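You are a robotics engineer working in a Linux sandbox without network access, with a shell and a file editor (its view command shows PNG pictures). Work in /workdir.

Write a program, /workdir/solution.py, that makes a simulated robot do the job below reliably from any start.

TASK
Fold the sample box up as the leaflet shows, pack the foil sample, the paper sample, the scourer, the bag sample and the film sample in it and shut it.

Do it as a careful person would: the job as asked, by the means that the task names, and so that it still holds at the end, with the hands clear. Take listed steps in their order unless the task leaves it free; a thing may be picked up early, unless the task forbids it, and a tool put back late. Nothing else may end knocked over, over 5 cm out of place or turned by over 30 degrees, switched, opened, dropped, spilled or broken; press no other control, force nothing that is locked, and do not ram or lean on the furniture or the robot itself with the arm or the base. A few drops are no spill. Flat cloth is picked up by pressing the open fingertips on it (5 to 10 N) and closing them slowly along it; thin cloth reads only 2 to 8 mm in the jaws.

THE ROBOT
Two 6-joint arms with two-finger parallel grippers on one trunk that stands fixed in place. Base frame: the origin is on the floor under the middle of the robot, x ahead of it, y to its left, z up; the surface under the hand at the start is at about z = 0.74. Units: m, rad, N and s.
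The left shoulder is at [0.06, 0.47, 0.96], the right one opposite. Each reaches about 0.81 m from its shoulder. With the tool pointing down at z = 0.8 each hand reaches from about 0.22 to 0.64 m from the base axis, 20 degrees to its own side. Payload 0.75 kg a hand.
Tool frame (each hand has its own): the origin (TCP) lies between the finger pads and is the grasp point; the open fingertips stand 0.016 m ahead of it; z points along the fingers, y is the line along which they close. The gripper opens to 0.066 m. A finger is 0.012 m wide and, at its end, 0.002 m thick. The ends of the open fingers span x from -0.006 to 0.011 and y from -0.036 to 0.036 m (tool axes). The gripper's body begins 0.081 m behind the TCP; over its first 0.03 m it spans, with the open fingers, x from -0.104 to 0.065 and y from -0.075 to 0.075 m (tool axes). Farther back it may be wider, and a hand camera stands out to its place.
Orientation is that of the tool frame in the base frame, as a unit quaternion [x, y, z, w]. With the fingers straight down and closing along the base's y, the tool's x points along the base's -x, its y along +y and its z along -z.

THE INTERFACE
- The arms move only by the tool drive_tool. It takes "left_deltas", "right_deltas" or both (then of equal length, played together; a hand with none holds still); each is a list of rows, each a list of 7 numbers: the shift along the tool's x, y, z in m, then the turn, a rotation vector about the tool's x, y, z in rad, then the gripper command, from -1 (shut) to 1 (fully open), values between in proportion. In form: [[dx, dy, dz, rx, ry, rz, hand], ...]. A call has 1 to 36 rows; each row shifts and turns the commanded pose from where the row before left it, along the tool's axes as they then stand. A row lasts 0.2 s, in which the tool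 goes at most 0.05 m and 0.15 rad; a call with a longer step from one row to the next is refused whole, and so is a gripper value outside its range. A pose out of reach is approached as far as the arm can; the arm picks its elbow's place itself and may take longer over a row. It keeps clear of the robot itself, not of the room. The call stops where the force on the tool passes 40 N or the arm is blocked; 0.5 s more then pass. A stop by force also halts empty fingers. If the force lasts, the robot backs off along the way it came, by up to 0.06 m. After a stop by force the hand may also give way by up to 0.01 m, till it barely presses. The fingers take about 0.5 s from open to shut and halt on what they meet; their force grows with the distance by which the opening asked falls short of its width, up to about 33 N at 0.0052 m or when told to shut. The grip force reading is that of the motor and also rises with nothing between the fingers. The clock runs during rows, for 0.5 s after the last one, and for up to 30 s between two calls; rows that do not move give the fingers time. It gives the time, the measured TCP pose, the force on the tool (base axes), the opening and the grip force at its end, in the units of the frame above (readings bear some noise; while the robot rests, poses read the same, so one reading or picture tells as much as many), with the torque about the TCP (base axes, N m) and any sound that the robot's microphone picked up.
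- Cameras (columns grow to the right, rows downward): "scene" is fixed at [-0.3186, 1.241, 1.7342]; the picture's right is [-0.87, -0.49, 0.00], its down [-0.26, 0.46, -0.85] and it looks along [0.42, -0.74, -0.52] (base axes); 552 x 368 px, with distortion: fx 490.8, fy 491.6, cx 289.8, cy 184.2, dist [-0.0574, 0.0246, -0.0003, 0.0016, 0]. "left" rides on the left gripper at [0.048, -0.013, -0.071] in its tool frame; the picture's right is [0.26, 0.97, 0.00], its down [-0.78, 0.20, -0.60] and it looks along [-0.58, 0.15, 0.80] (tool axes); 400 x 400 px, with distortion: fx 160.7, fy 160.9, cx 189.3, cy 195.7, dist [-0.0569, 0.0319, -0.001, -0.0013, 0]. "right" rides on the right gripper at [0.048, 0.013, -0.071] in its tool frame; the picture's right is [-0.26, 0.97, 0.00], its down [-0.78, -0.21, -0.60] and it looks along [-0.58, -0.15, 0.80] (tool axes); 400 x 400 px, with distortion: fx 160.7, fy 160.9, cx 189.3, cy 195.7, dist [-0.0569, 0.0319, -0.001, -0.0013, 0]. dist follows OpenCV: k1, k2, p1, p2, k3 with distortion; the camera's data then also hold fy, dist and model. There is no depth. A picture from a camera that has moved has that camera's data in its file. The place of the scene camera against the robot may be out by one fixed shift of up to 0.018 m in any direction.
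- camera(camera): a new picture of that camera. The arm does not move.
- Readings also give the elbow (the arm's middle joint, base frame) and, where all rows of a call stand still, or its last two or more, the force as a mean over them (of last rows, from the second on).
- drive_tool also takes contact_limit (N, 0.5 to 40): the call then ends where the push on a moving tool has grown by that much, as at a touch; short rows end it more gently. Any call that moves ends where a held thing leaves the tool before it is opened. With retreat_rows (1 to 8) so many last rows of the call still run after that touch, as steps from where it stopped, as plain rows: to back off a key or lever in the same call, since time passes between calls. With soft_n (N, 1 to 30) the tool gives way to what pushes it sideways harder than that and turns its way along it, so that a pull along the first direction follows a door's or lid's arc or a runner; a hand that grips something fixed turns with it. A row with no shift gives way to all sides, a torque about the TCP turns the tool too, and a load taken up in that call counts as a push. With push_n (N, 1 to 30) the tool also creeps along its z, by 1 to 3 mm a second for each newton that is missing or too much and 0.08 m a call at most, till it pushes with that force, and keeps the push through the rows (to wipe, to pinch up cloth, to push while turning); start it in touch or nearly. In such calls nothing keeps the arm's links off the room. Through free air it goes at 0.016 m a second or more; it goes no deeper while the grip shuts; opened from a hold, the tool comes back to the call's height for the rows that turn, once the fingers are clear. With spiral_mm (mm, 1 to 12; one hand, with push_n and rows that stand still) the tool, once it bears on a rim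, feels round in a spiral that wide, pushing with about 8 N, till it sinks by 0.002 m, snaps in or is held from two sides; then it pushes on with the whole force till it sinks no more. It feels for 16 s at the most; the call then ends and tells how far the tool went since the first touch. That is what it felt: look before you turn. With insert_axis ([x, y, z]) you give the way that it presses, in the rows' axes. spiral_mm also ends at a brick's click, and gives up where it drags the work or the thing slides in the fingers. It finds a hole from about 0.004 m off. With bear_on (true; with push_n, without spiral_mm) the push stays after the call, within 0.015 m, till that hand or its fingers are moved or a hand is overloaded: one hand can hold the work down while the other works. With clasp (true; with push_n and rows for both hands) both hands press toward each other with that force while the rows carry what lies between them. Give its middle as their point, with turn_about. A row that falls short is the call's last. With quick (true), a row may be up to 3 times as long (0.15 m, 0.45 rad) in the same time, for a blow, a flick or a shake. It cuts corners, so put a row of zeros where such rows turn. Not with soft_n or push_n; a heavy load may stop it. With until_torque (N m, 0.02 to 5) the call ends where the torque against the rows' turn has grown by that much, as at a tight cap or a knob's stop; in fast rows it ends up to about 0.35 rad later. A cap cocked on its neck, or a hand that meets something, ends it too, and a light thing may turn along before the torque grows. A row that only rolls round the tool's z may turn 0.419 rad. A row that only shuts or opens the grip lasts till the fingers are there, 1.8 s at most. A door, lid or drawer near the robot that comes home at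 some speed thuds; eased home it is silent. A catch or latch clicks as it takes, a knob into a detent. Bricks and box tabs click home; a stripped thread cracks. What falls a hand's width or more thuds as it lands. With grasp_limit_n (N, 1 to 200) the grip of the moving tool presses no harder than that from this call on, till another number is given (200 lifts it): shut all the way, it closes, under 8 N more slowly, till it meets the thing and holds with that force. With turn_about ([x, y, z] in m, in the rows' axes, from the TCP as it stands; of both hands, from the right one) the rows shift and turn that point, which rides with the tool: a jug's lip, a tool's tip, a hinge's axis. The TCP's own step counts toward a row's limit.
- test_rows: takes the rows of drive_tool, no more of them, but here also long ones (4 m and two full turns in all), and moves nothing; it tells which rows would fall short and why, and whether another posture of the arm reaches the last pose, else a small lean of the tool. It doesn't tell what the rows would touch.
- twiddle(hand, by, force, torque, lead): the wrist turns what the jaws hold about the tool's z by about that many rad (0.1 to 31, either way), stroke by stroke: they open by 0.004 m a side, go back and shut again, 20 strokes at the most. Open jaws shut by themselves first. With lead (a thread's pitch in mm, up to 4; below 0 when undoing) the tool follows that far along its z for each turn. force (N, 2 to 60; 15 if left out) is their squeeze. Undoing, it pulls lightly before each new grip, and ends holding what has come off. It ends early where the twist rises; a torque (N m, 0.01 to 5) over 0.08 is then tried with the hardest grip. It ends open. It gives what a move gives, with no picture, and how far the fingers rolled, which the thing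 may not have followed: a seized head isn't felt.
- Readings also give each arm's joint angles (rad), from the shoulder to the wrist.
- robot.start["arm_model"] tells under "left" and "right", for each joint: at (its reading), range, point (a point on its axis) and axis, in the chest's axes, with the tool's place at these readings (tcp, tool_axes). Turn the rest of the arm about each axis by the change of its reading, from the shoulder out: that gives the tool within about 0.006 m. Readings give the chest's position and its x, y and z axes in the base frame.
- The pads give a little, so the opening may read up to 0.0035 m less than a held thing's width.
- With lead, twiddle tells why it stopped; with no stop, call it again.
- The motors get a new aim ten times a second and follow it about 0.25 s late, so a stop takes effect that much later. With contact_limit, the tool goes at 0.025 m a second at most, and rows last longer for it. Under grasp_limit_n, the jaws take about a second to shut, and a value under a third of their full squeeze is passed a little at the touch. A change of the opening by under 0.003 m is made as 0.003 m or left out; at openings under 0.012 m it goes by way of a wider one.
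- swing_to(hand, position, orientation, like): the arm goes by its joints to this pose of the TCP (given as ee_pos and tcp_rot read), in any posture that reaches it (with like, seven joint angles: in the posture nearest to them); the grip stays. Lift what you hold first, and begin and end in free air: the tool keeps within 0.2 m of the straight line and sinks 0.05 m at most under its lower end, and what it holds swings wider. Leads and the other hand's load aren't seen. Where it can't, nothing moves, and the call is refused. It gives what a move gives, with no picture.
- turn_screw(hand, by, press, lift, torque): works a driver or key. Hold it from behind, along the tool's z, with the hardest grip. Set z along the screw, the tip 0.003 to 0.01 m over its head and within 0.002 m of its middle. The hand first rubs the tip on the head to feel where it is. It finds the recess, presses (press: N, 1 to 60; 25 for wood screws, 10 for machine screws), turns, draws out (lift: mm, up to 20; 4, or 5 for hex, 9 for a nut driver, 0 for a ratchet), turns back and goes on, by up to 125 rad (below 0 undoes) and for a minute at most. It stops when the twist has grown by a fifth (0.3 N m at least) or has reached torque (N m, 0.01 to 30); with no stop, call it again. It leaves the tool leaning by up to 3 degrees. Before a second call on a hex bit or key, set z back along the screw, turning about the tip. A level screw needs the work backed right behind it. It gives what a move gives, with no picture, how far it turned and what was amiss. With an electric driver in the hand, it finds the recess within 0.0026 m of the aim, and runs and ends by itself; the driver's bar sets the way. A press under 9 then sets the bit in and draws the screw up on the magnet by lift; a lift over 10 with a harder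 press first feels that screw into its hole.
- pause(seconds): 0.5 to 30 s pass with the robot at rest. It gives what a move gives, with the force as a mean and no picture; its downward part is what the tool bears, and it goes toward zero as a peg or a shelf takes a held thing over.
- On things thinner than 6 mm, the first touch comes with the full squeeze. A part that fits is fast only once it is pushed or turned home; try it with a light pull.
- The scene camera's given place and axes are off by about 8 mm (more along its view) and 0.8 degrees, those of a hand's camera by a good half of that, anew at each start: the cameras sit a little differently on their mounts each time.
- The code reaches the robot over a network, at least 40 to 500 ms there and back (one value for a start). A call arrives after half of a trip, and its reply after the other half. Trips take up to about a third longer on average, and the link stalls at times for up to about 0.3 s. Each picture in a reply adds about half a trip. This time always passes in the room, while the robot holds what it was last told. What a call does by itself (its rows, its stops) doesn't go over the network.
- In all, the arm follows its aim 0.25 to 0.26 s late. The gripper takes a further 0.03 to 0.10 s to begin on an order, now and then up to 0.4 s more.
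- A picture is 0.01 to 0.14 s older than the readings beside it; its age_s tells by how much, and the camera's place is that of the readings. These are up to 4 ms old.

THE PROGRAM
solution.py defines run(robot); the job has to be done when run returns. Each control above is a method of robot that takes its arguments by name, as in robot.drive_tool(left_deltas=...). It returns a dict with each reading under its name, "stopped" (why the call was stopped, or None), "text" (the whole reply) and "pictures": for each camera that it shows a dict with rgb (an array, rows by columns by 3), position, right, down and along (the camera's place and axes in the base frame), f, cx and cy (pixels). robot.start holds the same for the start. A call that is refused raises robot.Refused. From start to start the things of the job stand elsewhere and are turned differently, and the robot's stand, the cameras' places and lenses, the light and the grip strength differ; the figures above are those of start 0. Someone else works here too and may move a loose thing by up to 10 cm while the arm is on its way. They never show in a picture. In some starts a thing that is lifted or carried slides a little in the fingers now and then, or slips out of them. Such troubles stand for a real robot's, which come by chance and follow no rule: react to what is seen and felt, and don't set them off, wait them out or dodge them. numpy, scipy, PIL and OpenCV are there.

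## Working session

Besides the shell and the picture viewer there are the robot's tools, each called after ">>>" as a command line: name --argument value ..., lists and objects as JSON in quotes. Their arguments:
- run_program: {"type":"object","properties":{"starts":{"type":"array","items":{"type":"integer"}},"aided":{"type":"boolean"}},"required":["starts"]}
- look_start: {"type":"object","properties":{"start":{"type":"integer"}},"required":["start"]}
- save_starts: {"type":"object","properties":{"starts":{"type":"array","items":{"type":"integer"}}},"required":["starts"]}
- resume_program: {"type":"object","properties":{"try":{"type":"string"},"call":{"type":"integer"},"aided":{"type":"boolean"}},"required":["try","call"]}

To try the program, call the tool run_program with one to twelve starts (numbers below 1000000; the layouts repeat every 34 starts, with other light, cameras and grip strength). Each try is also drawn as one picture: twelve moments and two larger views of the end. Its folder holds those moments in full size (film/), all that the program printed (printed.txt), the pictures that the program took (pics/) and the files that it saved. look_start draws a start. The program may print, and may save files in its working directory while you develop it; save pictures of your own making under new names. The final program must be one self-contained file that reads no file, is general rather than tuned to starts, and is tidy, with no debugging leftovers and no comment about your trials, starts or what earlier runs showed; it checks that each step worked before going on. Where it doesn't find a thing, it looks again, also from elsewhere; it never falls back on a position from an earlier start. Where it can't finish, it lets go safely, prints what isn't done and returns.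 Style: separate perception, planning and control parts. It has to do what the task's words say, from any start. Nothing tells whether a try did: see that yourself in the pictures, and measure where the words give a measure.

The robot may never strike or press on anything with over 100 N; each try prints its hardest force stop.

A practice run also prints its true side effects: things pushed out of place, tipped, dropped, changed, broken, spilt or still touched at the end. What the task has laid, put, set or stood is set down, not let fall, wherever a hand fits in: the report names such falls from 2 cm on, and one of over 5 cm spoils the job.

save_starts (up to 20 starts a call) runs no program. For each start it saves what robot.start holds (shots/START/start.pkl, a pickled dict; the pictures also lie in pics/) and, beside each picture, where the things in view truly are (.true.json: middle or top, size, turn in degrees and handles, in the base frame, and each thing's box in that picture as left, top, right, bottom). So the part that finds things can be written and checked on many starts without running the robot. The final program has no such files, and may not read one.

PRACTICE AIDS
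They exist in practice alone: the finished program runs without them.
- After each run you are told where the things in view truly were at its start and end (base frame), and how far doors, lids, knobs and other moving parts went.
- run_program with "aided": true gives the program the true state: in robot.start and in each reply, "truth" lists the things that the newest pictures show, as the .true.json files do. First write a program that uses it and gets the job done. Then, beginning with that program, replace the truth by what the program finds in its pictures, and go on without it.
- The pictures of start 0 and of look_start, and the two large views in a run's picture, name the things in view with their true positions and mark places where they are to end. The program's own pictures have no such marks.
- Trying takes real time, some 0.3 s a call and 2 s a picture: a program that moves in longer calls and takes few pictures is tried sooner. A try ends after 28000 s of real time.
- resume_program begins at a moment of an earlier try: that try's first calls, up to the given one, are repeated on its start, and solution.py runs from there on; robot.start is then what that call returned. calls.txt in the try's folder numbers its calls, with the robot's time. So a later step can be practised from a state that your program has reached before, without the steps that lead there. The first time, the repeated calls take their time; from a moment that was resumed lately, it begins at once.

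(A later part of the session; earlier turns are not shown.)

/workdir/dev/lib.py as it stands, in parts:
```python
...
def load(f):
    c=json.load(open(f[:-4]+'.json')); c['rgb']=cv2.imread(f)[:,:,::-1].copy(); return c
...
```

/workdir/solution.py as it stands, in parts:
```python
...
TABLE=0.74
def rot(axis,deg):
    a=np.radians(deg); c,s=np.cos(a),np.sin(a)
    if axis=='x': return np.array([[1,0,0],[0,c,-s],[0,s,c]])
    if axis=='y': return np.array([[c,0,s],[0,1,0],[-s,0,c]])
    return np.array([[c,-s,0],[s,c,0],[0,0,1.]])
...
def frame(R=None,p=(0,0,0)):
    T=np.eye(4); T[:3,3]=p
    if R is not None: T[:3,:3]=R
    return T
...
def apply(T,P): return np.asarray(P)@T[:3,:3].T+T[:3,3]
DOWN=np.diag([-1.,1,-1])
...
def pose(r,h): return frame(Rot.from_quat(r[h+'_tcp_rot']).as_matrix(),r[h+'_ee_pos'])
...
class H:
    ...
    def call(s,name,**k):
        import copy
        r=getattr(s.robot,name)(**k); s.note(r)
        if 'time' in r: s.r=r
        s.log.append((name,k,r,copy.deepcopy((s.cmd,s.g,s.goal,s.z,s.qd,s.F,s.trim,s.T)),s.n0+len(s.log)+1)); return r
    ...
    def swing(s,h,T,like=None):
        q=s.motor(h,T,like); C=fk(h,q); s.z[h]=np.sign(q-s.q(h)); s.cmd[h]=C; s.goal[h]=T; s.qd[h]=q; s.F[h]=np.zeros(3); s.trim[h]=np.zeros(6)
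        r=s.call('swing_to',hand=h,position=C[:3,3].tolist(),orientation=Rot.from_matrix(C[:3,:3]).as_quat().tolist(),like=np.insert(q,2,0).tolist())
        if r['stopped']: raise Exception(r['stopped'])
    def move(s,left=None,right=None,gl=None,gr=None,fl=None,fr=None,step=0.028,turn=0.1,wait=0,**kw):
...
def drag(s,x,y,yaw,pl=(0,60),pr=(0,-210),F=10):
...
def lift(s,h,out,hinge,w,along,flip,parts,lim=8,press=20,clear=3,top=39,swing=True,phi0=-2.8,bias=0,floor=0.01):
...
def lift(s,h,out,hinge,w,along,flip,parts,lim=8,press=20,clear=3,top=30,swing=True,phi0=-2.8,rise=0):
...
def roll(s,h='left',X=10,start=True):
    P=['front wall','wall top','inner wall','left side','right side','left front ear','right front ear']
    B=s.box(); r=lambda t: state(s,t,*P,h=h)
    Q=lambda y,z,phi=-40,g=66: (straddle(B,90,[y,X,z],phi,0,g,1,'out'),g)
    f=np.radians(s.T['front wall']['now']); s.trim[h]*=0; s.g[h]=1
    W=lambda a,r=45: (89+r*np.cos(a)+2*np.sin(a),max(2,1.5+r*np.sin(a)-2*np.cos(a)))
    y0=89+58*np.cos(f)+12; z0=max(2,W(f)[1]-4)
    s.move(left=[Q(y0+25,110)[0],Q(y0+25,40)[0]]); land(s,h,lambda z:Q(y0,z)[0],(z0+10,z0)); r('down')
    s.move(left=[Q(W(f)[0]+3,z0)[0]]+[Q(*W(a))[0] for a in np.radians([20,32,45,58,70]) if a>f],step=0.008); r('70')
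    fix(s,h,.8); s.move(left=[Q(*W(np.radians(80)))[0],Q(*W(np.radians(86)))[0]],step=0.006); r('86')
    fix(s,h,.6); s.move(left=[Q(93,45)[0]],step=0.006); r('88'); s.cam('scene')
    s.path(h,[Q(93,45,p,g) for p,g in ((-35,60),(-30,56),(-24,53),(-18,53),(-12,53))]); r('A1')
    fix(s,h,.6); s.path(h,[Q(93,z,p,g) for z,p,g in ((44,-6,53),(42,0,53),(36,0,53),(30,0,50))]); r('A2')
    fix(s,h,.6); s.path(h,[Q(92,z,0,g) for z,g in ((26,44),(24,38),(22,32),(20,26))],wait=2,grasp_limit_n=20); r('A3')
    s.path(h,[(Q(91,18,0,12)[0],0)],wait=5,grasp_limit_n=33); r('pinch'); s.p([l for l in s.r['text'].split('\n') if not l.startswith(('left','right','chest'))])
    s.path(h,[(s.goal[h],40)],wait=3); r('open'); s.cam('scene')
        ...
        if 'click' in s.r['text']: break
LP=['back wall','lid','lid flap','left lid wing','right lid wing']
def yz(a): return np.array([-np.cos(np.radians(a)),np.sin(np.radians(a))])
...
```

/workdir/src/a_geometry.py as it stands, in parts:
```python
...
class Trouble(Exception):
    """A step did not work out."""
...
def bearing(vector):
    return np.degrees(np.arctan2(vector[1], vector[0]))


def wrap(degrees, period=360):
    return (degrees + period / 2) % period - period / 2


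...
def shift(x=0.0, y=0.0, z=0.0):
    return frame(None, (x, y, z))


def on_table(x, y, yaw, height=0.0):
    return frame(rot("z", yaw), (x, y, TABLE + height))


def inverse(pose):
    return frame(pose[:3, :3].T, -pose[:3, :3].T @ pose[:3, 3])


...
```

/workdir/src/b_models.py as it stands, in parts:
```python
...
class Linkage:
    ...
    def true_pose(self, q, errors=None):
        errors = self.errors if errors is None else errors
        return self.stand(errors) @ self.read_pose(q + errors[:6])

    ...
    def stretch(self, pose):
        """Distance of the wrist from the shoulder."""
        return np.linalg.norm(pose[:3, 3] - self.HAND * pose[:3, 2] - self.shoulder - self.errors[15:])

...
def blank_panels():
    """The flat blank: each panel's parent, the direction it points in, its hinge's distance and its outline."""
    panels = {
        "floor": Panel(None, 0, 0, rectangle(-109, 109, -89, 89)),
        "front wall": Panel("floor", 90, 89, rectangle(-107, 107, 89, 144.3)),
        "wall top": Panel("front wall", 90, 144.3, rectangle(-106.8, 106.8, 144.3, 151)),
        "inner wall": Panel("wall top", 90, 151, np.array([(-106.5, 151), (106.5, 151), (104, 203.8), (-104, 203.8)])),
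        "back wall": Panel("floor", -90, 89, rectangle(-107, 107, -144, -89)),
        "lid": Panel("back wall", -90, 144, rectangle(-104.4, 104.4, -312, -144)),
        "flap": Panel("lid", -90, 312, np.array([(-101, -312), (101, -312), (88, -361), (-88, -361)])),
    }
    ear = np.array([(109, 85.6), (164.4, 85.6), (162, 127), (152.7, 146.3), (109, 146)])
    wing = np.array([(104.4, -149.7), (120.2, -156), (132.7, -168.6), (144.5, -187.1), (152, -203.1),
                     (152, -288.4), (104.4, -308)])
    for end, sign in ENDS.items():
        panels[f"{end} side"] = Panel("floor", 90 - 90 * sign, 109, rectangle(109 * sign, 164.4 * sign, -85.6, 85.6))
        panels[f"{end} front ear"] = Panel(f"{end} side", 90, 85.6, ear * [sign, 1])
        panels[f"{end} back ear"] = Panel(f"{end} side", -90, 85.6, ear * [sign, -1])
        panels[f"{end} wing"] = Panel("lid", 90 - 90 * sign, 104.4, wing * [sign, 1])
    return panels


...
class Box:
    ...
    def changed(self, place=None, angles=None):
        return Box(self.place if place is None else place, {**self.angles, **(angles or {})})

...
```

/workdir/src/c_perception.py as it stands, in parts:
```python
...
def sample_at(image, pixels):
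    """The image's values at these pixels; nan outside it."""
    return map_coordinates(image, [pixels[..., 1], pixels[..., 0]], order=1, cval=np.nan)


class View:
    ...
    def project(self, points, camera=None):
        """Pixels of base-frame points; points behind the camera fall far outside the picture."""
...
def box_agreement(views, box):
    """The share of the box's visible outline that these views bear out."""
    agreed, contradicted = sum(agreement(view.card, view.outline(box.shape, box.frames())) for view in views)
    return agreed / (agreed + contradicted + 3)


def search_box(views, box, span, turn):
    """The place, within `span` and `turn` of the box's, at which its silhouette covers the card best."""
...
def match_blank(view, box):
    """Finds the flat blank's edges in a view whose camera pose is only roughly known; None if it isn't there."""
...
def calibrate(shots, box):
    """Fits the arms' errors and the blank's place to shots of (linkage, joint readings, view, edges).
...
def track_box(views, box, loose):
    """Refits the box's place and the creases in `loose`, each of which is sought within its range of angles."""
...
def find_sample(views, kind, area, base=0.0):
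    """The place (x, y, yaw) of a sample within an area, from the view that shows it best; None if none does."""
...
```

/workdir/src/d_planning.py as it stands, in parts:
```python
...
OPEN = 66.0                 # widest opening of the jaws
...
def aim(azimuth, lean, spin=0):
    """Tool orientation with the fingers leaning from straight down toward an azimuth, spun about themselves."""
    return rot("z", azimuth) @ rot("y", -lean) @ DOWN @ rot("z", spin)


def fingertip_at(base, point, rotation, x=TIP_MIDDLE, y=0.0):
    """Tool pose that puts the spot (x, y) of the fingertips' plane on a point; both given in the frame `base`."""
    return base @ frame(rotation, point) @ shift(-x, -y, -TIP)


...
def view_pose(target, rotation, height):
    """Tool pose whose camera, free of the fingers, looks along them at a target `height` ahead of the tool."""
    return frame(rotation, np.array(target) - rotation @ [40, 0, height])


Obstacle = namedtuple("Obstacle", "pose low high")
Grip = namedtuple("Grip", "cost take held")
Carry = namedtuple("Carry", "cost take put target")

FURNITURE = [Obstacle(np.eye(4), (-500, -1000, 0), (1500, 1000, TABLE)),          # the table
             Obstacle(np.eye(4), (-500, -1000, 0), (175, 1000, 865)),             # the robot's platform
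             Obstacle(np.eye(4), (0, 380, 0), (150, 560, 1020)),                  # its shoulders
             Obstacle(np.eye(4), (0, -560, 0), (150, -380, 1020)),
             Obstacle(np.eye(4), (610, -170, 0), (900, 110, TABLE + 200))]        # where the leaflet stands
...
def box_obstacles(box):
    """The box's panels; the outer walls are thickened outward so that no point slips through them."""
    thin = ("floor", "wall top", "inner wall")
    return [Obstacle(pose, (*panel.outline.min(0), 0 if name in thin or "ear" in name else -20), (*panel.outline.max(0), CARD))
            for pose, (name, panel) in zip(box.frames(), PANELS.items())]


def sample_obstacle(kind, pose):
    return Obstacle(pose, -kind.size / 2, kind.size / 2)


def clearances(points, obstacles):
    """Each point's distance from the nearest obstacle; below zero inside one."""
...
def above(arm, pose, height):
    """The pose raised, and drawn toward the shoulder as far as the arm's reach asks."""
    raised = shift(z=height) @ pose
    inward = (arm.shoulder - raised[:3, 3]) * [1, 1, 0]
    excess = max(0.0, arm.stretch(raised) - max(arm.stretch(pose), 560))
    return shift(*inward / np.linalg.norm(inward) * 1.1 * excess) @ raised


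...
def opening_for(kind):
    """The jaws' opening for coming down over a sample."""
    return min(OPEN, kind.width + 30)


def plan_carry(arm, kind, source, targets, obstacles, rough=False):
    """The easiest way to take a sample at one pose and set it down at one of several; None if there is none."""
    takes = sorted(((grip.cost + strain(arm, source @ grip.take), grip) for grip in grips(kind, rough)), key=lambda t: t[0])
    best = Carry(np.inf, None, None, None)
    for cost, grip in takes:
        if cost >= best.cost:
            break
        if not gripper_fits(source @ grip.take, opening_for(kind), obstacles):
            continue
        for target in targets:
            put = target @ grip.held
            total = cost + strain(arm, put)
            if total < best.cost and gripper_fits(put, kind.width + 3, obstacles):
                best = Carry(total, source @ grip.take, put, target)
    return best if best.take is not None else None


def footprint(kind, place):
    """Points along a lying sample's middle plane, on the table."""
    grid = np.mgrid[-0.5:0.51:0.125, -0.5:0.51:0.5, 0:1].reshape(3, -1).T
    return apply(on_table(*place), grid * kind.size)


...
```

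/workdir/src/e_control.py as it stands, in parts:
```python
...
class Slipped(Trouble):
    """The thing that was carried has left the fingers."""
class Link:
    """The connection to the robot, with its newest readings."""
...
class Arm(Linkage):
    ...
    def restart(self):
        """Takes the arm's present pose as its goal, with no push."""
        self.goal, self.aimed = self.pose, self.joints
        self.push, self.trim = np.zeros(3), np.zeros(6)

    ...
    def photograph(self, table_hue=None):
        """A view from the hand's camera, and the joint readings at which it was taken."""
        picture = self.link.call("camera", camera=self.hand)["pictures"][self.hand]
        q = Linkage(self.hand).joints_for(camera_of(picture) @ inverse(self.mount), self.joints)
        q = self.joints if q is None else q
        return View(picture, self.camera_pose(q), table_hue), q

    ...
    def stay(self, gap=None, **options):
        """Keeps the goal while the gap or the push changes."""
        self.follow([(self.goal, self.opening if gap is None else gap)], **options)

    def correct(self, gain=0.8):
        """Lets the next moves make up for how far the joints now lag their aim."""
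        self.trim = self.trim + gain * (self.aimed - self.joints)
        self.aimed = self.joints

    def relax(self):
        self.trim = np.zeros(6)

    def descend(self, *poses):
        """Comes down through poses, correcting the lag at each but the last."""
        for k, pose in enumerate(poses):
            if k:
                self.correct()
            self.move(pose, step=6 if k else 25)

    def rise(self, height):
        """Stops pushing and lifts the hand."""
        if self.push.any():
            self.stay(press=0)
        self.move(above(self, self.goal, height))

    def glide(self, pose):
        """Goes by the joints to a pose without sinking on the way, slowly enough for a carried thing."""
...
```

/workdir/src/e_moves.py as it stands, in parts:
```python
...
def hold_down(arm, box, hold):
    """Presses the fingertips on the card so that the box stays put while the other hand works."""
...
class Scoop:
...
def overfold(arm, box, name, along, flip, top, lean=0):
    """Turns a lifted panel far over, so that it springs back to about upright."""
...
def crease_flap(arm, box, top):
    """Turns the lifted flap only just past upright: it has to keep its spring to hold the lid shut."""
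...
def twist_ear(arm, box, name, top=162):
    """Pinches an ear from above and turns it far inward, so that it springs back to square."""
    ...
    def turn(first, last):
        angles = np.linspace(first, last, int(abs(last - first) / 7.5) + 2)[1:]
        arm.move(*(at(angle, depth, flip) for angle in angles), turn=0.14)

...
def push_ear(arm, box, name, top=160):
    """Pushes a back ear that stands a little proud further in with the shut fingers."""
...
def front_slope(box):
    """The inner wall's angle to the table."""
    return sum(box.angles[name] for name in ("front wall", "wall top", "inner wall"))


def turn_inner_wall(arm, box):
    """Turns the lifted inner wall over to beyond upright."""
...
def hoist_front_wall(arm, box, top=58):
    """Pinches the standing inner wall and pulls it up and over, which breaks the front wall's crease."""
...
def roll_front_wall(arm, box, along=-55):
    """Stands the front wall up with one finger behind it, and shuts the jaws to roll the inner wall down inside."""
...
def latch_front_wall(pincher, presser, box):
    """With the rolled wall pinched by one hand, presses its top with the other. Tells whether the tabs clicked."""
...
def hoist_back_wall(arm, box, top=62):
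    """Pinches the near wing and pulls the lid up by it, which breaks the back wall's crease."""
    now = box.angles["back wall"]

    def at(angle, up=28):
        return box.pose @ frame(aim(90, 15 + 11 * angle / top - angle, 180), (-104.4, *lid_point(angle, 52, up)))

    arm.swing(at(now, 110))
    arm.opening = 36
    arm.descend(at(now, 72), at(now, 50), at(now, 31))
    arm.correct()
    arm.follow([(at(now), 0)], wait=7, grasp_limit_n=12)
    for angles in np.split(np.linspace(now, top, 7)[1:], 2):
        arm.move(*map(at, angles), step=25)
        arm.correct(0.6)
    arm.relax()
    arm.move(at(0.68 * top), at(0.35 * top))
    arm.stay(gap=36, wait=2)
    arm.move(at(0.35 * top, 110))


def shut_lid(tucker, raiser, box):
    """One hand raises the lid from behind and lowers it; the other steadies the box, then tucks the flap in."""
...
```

```bash
cd /workdir; python3 - <<'E'
s=open('src/d_planning.py').read()
s=s.replace('"cost take put target"','"cost grip target"').replace("Carry(np.inf, None, None, None)","Carry(np.inf, None, None)").replace("Carry(total, source @ grip.take, put, target)","Carry(total, grip, target)").replace("best if best.take is not None else None","best if best.grip else None")
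a=s.index('def footprint')
s=s[:a]+'''def footprint(kind, place, margin=0):
    """Points on the table under a lying sample, and as far around it as `margin`."""
    grid = np.mgrid[-0.5:0.51:0.125, -0.5:0.51:0.25, 0:1].reshape(3, -1).T
    return apply(on_table(*place), grid * (kind.size + 2 * margin))


def keep_out(route):
    """Where no sample may lie while the flat blank goes along a route of places and is worked on at its stops."""
    passes = [(first + (last - first) * part, 12) for first, last in zip(route, route[1:]) for part in np.linspace(0, 1, 6)]
    return [Obstacle(pose, np.array(low) - margin, np.array(high) + margin)
            for place, margin in passes + [(stop, 36) for stop in route[1:]] for pose, low, high in box_obstacles(Box(place))]


def parking_places(arm, kind, now, others, barred, is_bare, count=8):
    """Free places within easy reach where a sample may wait, the handiest first."""
    def cost(place):
        reach = np.linalg.norm(place[:2] - arm.shoulder[:2])
        return np.linalg.norm(place[:2] - now[:2]) + 3 * max(0, reach - 440) + abs(wrap(place[2] - now[2], 180))

    places = itertools.product(range(320, 561, 20), -arm.sign * np.arange(300, 621, 15), range(0, 180, 30))
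    free = (place for place in sorted(np.array(list(places), float), key=cost)
            if footprint(kind, place)[:, 0].min() > 270 and is_bare(footprint(kind, place, 12))
            and clearances(footprint(kind, place), others).min() > 40 and clearances(footprint(kind, place), barred).min() > 6)
    return [place + [0, 0, turn] for place in itertools.islice(free, count) for turn in (0, 180)]


'''
open('src/d_planning.py','w').write(s)
s=open('src/c_perception.py').read()
s+='''def shows_bare_table(views, points):
    """Whether each of these points is seen as bare table in one of the views."""
    return np.any([sample_at(view.card, view.project(points)) < 0.5 for view in views], 0).all()


'''
open('src/c_perception.py','w').write(s)
E
cat > src/f_job.py <<'E'
# ======================================================================================================
# The job
# ======================================================================================================

# The box is worked on at two places: near the robot for its far side, and further out for all the rest.
FAR_STATION, MAIN_STATION = np.array([335.0, 25.0, 0.0]), np.array([420.0, 30.0, -3.0])
PARKED = {"left": frame(aim(-30, 10), (360, 330, 980)), "right": frame(aim(30, 10), (360, -330, 980))}

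# Tool poses (x, y, height, azimuth, lean, spin) over the flat blank that differ enough to show each joint's error.
CALIBRATION_POSES = {
    "left": [(370, 80, 270, 0, 0, 0), (300, -60, 200, -90, 30, 180), (360, 230, 300, -60, 60, -165),
             (460, 220, 140, -90, 45, -150), (310, 110, 170, -135, 60, -165), (310, 60, 200, -150, 60, -15),
             (390, 160, 110, -120, 60, 0), (320, 220, 110, -75, 30, 30), (440, 30, 170, 0, 60, 135),
             (460, 70, 110, -15, 45, 180)],
    "right": [(370, -80, 270, 0, 0, 0), (340, -90, 300, 150, 60, 180), (410, -250, 140, 90, 60, -135),
              (340, -250, 140, 45, 15, 90), (300, 10, 140, 90, 45, 90), (380, -230, 110, 90, 60, 105),
              (320, -10, 110, 120, 60, 15), (450, -150, 110, 150, 15, -15), (400, -60, 170, -30, 45, 165),
              (460, -190, 300, 0, 45, -105)]}

# Spots on the table that a hand looks down on to find samples: first the usual ones, then the others.
SURVEY_SPOTS = {"left": ([(450, 240), (450, 390)], [(560, 310), (330, 310), (420, 90)]),
                "right": ([(450, -310), (450, -450), (450, -570)], [(560, -400), (330, -400), (420, -170), (400, -40)])}
SURVEY_AREAS = {"left": (220, 790, -60, 520), "right": (220, 790, -700, 120)}

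# Views of the box: (x, y) in its frame, the tool's distance, azimuth, lean and spin.
BOX_VIEWS = {"left": [(0, 60, 240, -40, 15, 40), (20, 60, 220, -70, 25, 0)],
             "right": [(0, -120, 240, 40, 15, -40), (20, -160, 220, 70, 20, 0)]}

SidePlan = namedtuple("SidePlan", "station flip lift_at top sweep_at lean front_hold back_hold")
SIDE_PLANS = {
    "far": SidePlan(FAR_STATION, 1, 62, 39, 55, -20, Hold((-30, -45), 90, 26, 0, 20, 50), Hold((-30, 45), -90, 26, 0, 14, 50)),
    "near": SidePlan(MAIN_STATION, -1, -55, 36, -50, 10, Hold((45, -30), 85, 30, 0, 20, 44), Hold((50, 45), -85, 28, 0, 14, 40))}
FRONT_HOLD = Hold((0, -55), 90, 28, 180, 20, 4)
LID_HOLD = Hold((0, -120), -80, 36, 90, 20, 2)
FLOOR_HOLDS = {"far": Hold((-50, 5), -70, 30, 90, 20, 2), "near": Hold((20, 5), -80, 30, 90, 20, 2)}
LIFTED = 10.5               # a panel raised by this angle has room for a finger under its edge


class Job:
    """The steps of the job, each repeated until a look shows that it has worked."""

    def __init__(self, robot):
        link = Link(robot)
        self.arms = {hand: Arm(hand, link) for hand in HANDS}
        self.left, self.right = self.arms.values()
        self.roles = dict.fromkeys(HANDS, "working")      # or "parked", or the Hold that it keeps
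        self.table_hues = dict.fromkeys(HANDS)
        self.surveys = {}
        self.box = Box((400, 10, 0))
        self.lying = {}                                   # places of the samples on the table
        self.packed = {}                                  # poses, in the box frame, of those in the box
        self.latched = False

    def steps(self):
        yield "find the blank and calibrate the arms", self.calibrate_arms
        yield "find the samples", self.find_samples
        yield "clear a space to work in", self.clear_space
        for end in ENDS:
            yield f"place the blank for its {end} side", lambda end=end: self.place_box(SIDE_PLANS[end].station)
            yield f"fold up the {end} side", lambda end=end: self.fold_side(end)
            yield f"fold in the {end} ears", lambda end=end: self.fold_ears(end)
        yield "raise the front wall", self.raise_front_wall
        yield "roll the inner wall over and latch it", self.latch_inner_wall
        yield "fold in the wings", self.fold_wings
        yield "fold in the flap", self.fold_flap
        yield "raise the back wall", self.raise_back_wall
        for kind in KINDS:
            yield f"pack the {kind.name}", lambda kind=kind: self.pack(kind)
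        yield "shut the lid", self.shut

    def until(self, done, action, tries=4, loose=None):
        """Repeats an action until it has had its effect. After a mishap the hands back off and look afresh."""
        reason = "it did not take"
        for _ in range(tries):
            if done():
                return
            try:
                action()
            except Trouble as trouble:
                reason = str(trouble)
                print("Backing off:", reason)
                self.back_off()
                if loose is not None:
                    self.overview(loose)
        if not done():
            raise Trouble(reason)

    # ---- who does what

    def other(self, arm):
        return self.right if arm is self.left else self.left

    def free(self, arm):
        """Ends an arm's hold, if it has one, so that it can work."""
        if isinstance(self.roles[arm.hand], Hold):
            arm.rise(100)
        self.roles[arm.hand] = "working"
        return arm

    def park(self, arm):
        if self.roles[arm.hand] != "parked":
            self.free(arm).swing(PARKED[arm.hand])
            self.roles[arm.hand] = "parked"

    def alone(self, arm):
        """An arm, with the other one out of its way."""
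        self.park(self.other(arm))
        return self.free(arm)

    def helped(self, arm, hold):
        """An arm, with the other one holding the box down for it."""
        helper = self.other(arm)
        if self.roles[helper.hand] != hold:
            self.park(arm)
            hold_down(self.free(helper), self.box, hold)
            self.roles[helper.hand] = hold
        return self.free(arm)

    def back_off(self):
        """Lets go of the card and takes both hands up and away."""
        for arm in self.arms.values():
            if self.roles[arm.hand] != "parked":
                self.roles[arm.hand] = "working"
                arm.restart()
                arm.stay(gap=min(OPEN, arm.gap + 14), wait=2)
                arm.rise(max(5.0, TABLE + 150 - arm.goal[2, 3]))
        for arm in self.arms.values():
            self.park(arm)

    # ---- looking

    def view(self, arm):
        return arm.photograph(self.table_hues[arm.hand])[0]

    def box_views(self, arm):
        views = []
        for x, y, height, *orientation in BOX_VIEWS[arm.hand]:
            arm.swing(self.box.pose @ view_pose((x, y, 0), aim(*orientation), height))
            views.append(self.view(arm))
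        return views

    def update_box(self, views, loose):
        box, _ = track_box(views, self.box, loose)
        if box_agreement(views, box) < 0.85:
            searched, _ = track_box(views, search_box(views, self.box, 120, 30), loose)
            box = max(box, searched, key=lambda box: box_agreement(views, box))
            if box_agreement(views, box) < 0.7:
                raise Trouble("the box does not look as it should")
        self.box = box

    def look(self, arm, loose=None, expected=None):
        """Measures the box's place, and the creases in `loose` within their ranges."""
        self.box = self.box.changed(angles=expected)
        self.update_box(self.box_views(arm), loose or {})

    def overview(self, loose):
        views = [view for arm in self.arms.values() for view in self.box_views(self.alone(arm))]
        self.update_box(views, loose)

    def calibrate_arms(self):
        """Finds each arm's errors from views of the flat blank. If that is moved meanwhile, the views are retaken."""
        for _ in range(3):
            shots, misfits = [], []
            for hand, poses in CALIBRATION_POSES.items():
                arm, found = self.alone(self.arms[hand]), False
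                for x, y, height, *orientation in poses:
                    try:
                        arm.swing(frame(aim(*orientation), (x, y, TABLE + height)))
                    except Trouble:
                        continue
                    if arm.gap < OPEN - 3:
                        arm.stay(gap=OPEN, wait=2)
                    view, q = arm.photograph(self.table_hues[hand])
                    guess = self.box if found else search_box([view], self.box, 130, 42)
                    edges = match_blank(view, guess)
                    if edges is not None:
                        self.table_hues[hand], found = view.table_hue, True
                        shots.append((arm, q, view, edges))
                        self.box, misfits = calibrate(shots, guess)
            good = [shot for shot, misfit in zip(shots, misfits) if misfit < 1]
            if all(sum(shot[0] is arm for shot in good) >= 8 for arm in self.arms.values()):
                self.box, _ = calibrate(good, self.box)
                return
            for arm in self.arms.values():
                arm.errors = np.zeros(18)
        raise Trouble("the views of the blank do not agree")

    def survey(self, arm, spots):
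        views = []
        for spot in spots:
            arm.swing(view_pose((*spot, TABLE), aim(0, 8 if spot[0] < 500 else 25, 90 * arm.sign), 280))
            views.append(self.view(arm))
        return views

    def seek(self, kinds):
        """Looks over one side of the table for these samples, from more places if one is missing."""
        arm, views = self.alone(self.arms[kinds[0].hand]), []
        for spots in SURVEY_SPOTS[arm.hand]:
            views += self.survey(arm, spots)
            found = {kind: find_sample(views, kind, SURVEY_AREAS[arm.hand]) for kind in kinds}
            if all(place is not None for place in found.values()):
                self.surveys[arm.hand] = views
                self.lying.update({kind.name: place for kind, place in found.items()})
                return
        raise Trouble("cannot find the " + " or the ".join(kind.name for kind in kinds if found[kind] is None))

    def find_samples(self):
        for hand in reversed(HANDS):
            kinds = [kind for kind in KINDS if kind.hand == hand]
            self.until(lambda: kinds[0].name in self.lying, lambda: self.seek(kinds), 2)

    def spot(self, arm, kind):
        """Looks for a sample from where the hand is. Tells whether it still lies about where it did."""
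        known = self.lying[kind.name]
        place = find_sample([self.view(arm)], kind, known[[0, 0, 1, 1]] + [-120, 120, -120, 120])
        if place is None:
            self.seek([kind])
            return False
        place[2] = known[2] + wrap(place[2] - known[2], 180)
        self.lying[kind.name] = place
        return np.linalg.norm(place[:2] - known[:2]) < 15 and abs(place[2] - known[2]) < 12

    # ---- carrying samples

    def sample_obstacles(self, without):
        return [sample_obstacle(kind, kind.pose(self.lying[kind.name]) if kind.name in self.lying
                                else self.box.pose @ self.packed[kind.name]) for kind in KINDS if kind is not without]

    def plan(self, kind, targets, rough):
        obstacles = FURNITURE + box_obstacles(self.box) + self.sample_obstacles(kind)
        return plan_carry(self.arms[kind.hand], kind, kind.pose(self.lying[kind.name]), targets, obstacles, rough)

    def carry(self, kind, plan, height):
        """Takes a sample to the plan's target. Tells whether it did; if the sample has moved, it doesn't."""
        arm = self.alone(self.arms[kind.hand])

        def take():
            return kind.pose(self.lying[kind.name]) @ plan.grip.take

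        arm.swing(above(arm, take(), 120))
        arm.move(arm.goal, gap=opening_for(kind))
        if not self.spot(arm, kind):
            return False
        arm.move(above(arm, take(), 42))
        if not self.spot(arm, kind):
            return False
        pick_up(arm, kind, take(), height)
        self.view(arm)
        arm.glide(above(arm, plan.target @ plan.grip.held, height))
        self.view(arm)
        set_down(arm, kind, plan.target @ plan.grip.held)
        return True

    def set_aside(self, kind, barred):
        """Moves a sample to a free place within easy reach."""
        arm = self.arms[kind.hand]
        places = parking_places(arm, kind, self.lying[kind.name], self.sample_obstacles(kind), barred,
                                lambda points: shows_bare_table(self.surveys[kind.hand], points))
        plan = self.plan(kind, [kind.pose(place) for place in places], True)
        if plan is None:
            raise Trouble(f"there is no way to take the {kind.name}")
        if self.carry(kind, plan, 45):
            self.lying[kind.name] = np.r_[plan.target[:2, 3], bearing(plan.target[:2, 0])]
            self.spot(arm, kind)

    def clear_space(self):
        barred = keep_out([self.box.place, FAR_STATION, MAIN_STATION])
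        for kind in reversed(KINDS):
            self.until(lambda: clearances(footprint(kind, self.lying[kind.name]), barred).min() > 0,
                       lambda: self.set_aside(kind, barred), 5)

    def pack(self, kind):
        def action():
            arm = self.alone(self.arms[kind.hand])
            x, y, base = kind.slot
            targets = [self.box.pose @ frame(rot("z", yaw), (x, y, base + kind.height / 2)) for yaw in (90, -90)]
            plan = self.plan(kind, targets, False)
            if plan is None:
                self.set_aside(kind, keep_out([self.box.place] * 2))
            elif self.carry(kind, plan, 95 if arm is self.left else 145):
                self.view(arm)
                self.packed[kind.name] = inverse(self.box.pose) @ plan.target
                del self.lying[kind.name]

        self.until(lambda: kind.name in self.packed, action, 6)

    # ---- folding

    def place_box(self, station):
        def easy_spot(arm, spots):
            def poses(spot):
                return [fingertip_at(on_table(*place), (*spot, CARD), DOWN) for place in (self.box.place, station)]

            return min(spots, key=lambda spot: max(max(arm.stretch(pose) - 535, 290 - pose[0, 3], 0) for pose in poses(spot)))

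        def action():
            spots = {self.left: easy_spot(self.left, [(x, y) for y in range(30, 166, 15) for x in (-20, 20, -50, 50)]),
                     self.right: easy_spot(self.right, [(x, y) for y in (-210, -240, -180, -270) for x in (0, 30, -30, 60, -60)])}
            for arm in spots:
                self.free(arm)
            drag(self.box, station, spots)
            self.box = self.box.changed(station)
            self.look(self.alone(self.left))

        self.look(self.alone(self.left))
        self.until(lambda: (np.abs(self.box.place - station) < [12, 14, 4]).all(), action, loose={})

    def fold_side(self, end):
        plan, side = SIDE_PLANS[end], f"{end} side"
        ears = [f"{end} front ear", f"{end} back ear"]
        loose = {side: (0, 110), **dict.fromkeys(ears, (-60, 20))}

        def action():
            if self.box.angles[side] < LIFTED:
                lift(self.alone(self.left), self.box, side, plan.lift_at, plan.flip, plan.top)
                self.look(self.left, {side: (0, 44)}, {side: 16})
            else:
                overfold(self.helped(self.left, plan.front_hold), self.box, side, plan.sweep_at, plan.flip, 163, plan.lean)
                self.look(self.left, loose, {side: 86, **dict.fromkeys(ears, -25)})

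        self.until(lambda: self.box.angles[side] > 76, action, 7, loose)

    def fold_ears(self, end):
        plan = SIDE_PLANS[end]
        for arm, ear, hold in ((self.left, f"{end} front ear", plan.front_hold), (self.right, f"{end} back ear", plan.back_hold)):
            def action():
                twist_ear(self.helped(arm, hold), self.box, ear)
                self.look(arm, {}, {ear: 85})

            self.until(lambda: self.box.angles[ear] > 70, action, loose={ear: (-60, 110)})

    def raise_front_wall(self):
        loose = {"inner wall": (0, 90), "front wall": (0, 50)}

        def action():
            if front_slope(self.box) < LIFTED:
                lift(self.alone(self.left), self.box, "inner wall", 0, 1, 45, inset=3, squeeze=9)
                self.look(self.left, {"inner wall": (0, 44)}, {"inner wall": 16})
            elif front_slope(self.box) < 42:
                turn_inner_wall(self.helped(self.left, FRONT_HOLD), self.box)
                self.look(self.left, {"inner wall": (0, 90)}, {"inner wall": 57})
            else:
                hoist_front_wall(self.helped(self.left, FRONT_HOLD), self.box)
                self.look(self.left, {"front wall": (0, 50), "inner wall": (30, 90)}, {"front wall": 20})

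        self.until(lambda: self.box.angles["front wall"] > 14, action, 9, loose)

    def latch_inner_wall(self):
        def action():
            roll_front_wall(self.helped(self.left, FRONT_HOLD), self.box)
            self.latched = latch_front_wall(self.left, self.free(self.right), self.box)
            self.look(self.alone(self.left), {}, {"front wall": 90, "wall top": 90, "inner wall": 90})

        self.until(lambda: self.latched, action, 1)

    def fold_lid_panel(self, name, along, flip, turn, least):
        def action():
            arm = self.helped(self.right, LID_HOLD)
            if self.box.angles[name] < LIFTED:
                lift(arm, self.box, name, along, flip, 33)
                self.look(arm, {name: (0, 44)}, {name: 14})
            else:
                turn(arm)
                self.look(arm, {name: (0, 120)}, {name: least + 12})

        self.until(lambda: self.box.angles[name] > least, action, 7, {name: (0, 120)})

    def fold_wings(self):
        for end, sign in reversed(ENDS.items()):
            wing = f"{end} wing"
            self.fold_lid_panel(wing, -245 * sign, sign, lambda arm: overfold(arm, self.box, wing, -245 * sign, sign, 175), 80)

    def fold_flap(self):
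        self.fold_lid_panel("flap", 0, -1, lambda arm: crease_flap(arm, self.box, 112), 44)

    def raise_back_wall(self):
        def action():
            hoist_back_wall(self.helped(self.right, FLOOR_HOLDS["near"]), self.box)
            self.look(self.right, {"back wall": (0, 44)}, {"back wall": 18})

        for end in ENDS:
            if self.box.angles[f"{end} back ear"] < 83:
                push_ear(self.helped(self.right, FLOOR_HOLDS[end]), self.box, f"{end} back ear")
        self.until(lambda: self.box.angles["back wall"] > 14, action, loose={"back wall": (0, 60)})

    def shut(self):
        self.look(self.alone(self.right))
        self.park(self.right)
        shut_lid(self.free(self.left), self.free(self.right), self.box)
        self.look(self.alone(self.right), {"lid": (30, 94)}, {"back wall": 89, "lid": 91, "flap": 88, "far wing": 90, "near wing": 90})
        self.park(self.right)


def run(robot):
    job = Job(robot)
    steps = list(job.steps())
    for number, (name, step) in enumerate(steps):
        try:
            step()
        except Trouble as trouble:
            print(f"Could not {name}: {trouble}.")
            print("Not done:", "; ".join(name for name, _ in steps[number:]))
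            job.back_off()
            return
    print("The box is folded, packed and shut.")
E
cat > src/e_moves2.py <<'E'
# ------------------------------------------------------------------------------------------------------
# Moves with a sample
# ------------------------------------------------------------------------------------------------------

SAMPLE_SQUEEZE = 8.0


def pick_up(arm, kind, pose, height):
    """From just over a sample: comes down, takes it lightly and lifts it."""
    arm.correct()
    arm.descend(shift(z=22) @ pose, shift(z=8) @ pose, pose)
    arm.stay(gap=0, wait=6, grasp_limit_n=SAMPLE_SQUEEZE)
    if not kind.width - 9 < arm.gap < kind.width + 8:
        raise Trouble(f"the jaws missed the {kind.name}")
    arm.carrying = True
    arm.move(shift(z=12) @ pose, step=6)
    arm.relax()
    arm.move(above(arm, pose, height), step=20)
    if arm.gap < kind.width - 9:
        raise Slipped(f"the {kind.name} has slipped out")


def set_down(arm, kind, pose):
    """From over its place: lowers the sample until it lies, lets go and lifts the hand."""
    arm.move(shift(z=min(arm.goal[2, 3] - pose[2, 3], 72)) @ pose, step=20)
    arm.correct()
    arm.descend(shift(z=30) @ pose, shift(z=12) @ pose, shift(z=0.5) @ pose)
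    arm.carrying = False
    arm.stay(gap=kind.width + 6, wait=3)
    arm.move(shift(z=25) @ pose, step=10)
    arm.relax()
    arm.move(shift(z=70) @ pose, above(arm, pose, 120))


E
cat > src/z_dev.py <<'E'


# ---------------- dev hooks
import pickle, traceback, sys, io
_out=open('out.txt','w'); _T={}; _log=[]; _n=[0]; _looks=[]; _job=[None]
def P(*a): print(*a,file=_out,flush=True)
_NAMES={n:n.replace('far','left').replace('near','right').replace('wing','lid wing').replace('flap','lid flap') for n in PANELS}
def _note(r):
    for t in r.get('truth',None) or []: _T[t['name'].replace('sample box ','')]={**t,'n':_n[0]}
_call=Link.call
def _logged(self,control,**k):
    _n[0]+=1
    r=_call(self,control,**k); _note(r)
    _log.append((_n[0],control,k,{a:b for a,b in r.items() if a not in('pictures','truth')},dict(_T)))
    if r.get('stopped') or 'out of reach' in r['text']: P('  #%d STOP'%_n[0],(r['stopped'] or [l for l in r['text'].split('\n') if 'out of reach' in l][0])[:130])
    for l in r['text'].split('\n'):
        if l.startswith('heard'): P('  #%d'%_n[0],l)
    return r
Link.call=_logged
_photo=Arm.photograph
def _photograph(self,table_hue=None):
    v,q=_photo(self,table_hue); v.tag=len(_looks)
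    _looks.append(dict(n=_n[0],hand=self.hand,picture=self.link.readings['pictures'][self.hand],camera=v.camera,hue=v.table_hue,q=q,tool=self.true_pose(q),gap=self.gap,truth=dict(_T),box=(_job[0].box.place,_job[0].box.angles),step=_job[0].step,lying=dict(_job[0].lying)))
    return v,q
Arm.photograph=_photograph
def _ab(n): return ''.join(w[0] for w in n.split())+('d' if n=='lid' else '')
def _true_place():
    b=_T.get('sample box'); return None if b is None else np.array([b['centre'][0]*1000,b['centre'][1]*1000,wrap(b['yaw']+180)])
_update=Job.update_box
def _update_box(self,views,loose):
    before=self.box
    for v in views: _looks[v.tag].update(loose=loose,group=views[0].tag)
    try: _update(self,views,loose)
    finally:
        b=self.box; tp=_true_place(); tr=lambda n:_T.get(_NAMES[n],{}).get('now')
        names=[n for n in PANELS if n in loose or (tr(n) is not None and abs(tr(n)-b.angles[n])>4.5 and _T[_NAMES[n]]['n']>_n[0]-4)]
        P('  #%d t%.0f'%(_n[0],self.left.link.readings['time']),np.round(b.place,1).tolist(),'' if tp is None else 'e(%.0f %.0f %.1f)'%tuple(b.place-tp),'a%.2f'%box_agreement(views,b),' '.join('%s%s=%.0f%s'%('' if n in loose else '~',_ab(n),b.angles[n],'' if tr(n) is None else '/%.0f'%tr(n)) for n in names))
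Job.update_box=_update_box
def _wrap_move(name):
    f=globals()[name]
    def g(*a,**k):
        r=f(*a,**k); P('  #%d %s'%(_n[0],name),*[x for x in a if isinstance(x,str)],*[x.name for x in a if isinstance(x,Kind)],'' if r is None else r,*(['g%.1f'%a[0].gap] if name=='pick_up' else [])); return r
    globals()[name]=g
for _name in ('pick_up','latch_front_wall','push_ear'): _wrap_move(_name)
_print=print
def print(*a,**k):
    if 'file' not in k: _print(' !',*[str(x)[:150] for x in a],file=_out,flush=True)
    _print(*a,**k)
class _Pk(pickle.Pickler):
    def persistent_id(s,o):
        if isinstance(o,type) and globals().get(o.__name__) is o and o.__module__==Job.__module__: return o.__name__
        if o is _job[0].left.link.robot: return 'robot'
def _save(job,k):
    r=job.left.link.readings; keep=r.pop('pictures',None)
    with open('state_%d.pkl'%_n[0],'wb') as f: _Pk(f).dump((job,k,_n[0],_T))
    r['pictures']=keep
def _load(f,robot):
    class U(pickle.Unpickler):
        def persistent_load(s,p): return robot if p=='robot' else globals()[p]
    return U(open(f,'rb')).load()
def run(robot):
    if RESUME:
        job,first,_n[0],T=_load('/workdir/runs/%s/state_%d.pkl'%RESUME,robot); _T.update(T)
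    else: job,first=Job(robot),0
    _job[0]=job; _note(robot.start)
    try:
        for k,(name,step) in list(enumerate(job.steps()))[first:]:
            if STOP and STOP in name: break
            job.step=name; P('%d #%d t%.0f %s'%(k,_n[0],job.left.link.readings['time'],name)); step(); _save(job,k+1)
            if k==0: P('  cal',np.round(job.box.place,1),'' if _true_place() is None else np.round(job.box.place-_true_place(),1),*[np.degrees(a.errors[:6]).round(1) for a in job.arms.values()])
            if k==1: P('  ',*['%s%s'%(n[:2],np.round(p-([*np.array(_T[n]['centre'][:2])*1000,_T[n]['yaw']] if n in _T else 0)).astype(int)) for n,p in job.lying.items()])
    except Trouble as e:
        P('FAILED',e)
        if type(robot).__name__=='Mock': raise
        job.left.link.call('camera',camera='scene')
    except Exception:
        if type(robot).__name__=='Mock': raise
        P(traceback.format_exc()[-900:])
    finally:
        P('end #%d t%.0f'%(_n[0],job.left.link.readings['time']),' '.join('%s=%.0f'%(_ab(n),_T[m]['now']) for n,m in _NAMES.items() if m in _T and 'now' in _T[m]))
        pickle.dump(_log,open('log.pkl','wb')); pickle.dump(_looks,open('looks.pkl','wb'))
E
cat > mk.sh <<'E'
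#!/bin/sh
# sh mk.sh [final | STOP [RUN CALL]]
cd /workdir; cat src/[a-f]_*.py > solution.py
[ "$1" = final ] && exit
cat src/z_dev.py >> solution.py
if [ -n "$2" ]; then echo "RESUME=('$2',$3)" >> solution.py; else echo "RESUME=None" >> solution.py; fi
echo "STOP='$1'" >> solution.py
[ -f src/zz_exp.py ] && cat src/zz_exp.py >> solution.py
exit 0
E
ls src
```

```text
a_geometry.py
b_models.py
c_perception.py
d_planning.py
e_control.py
e_moves.py
e_moves2.py
f_job.py
z_dev.py
```

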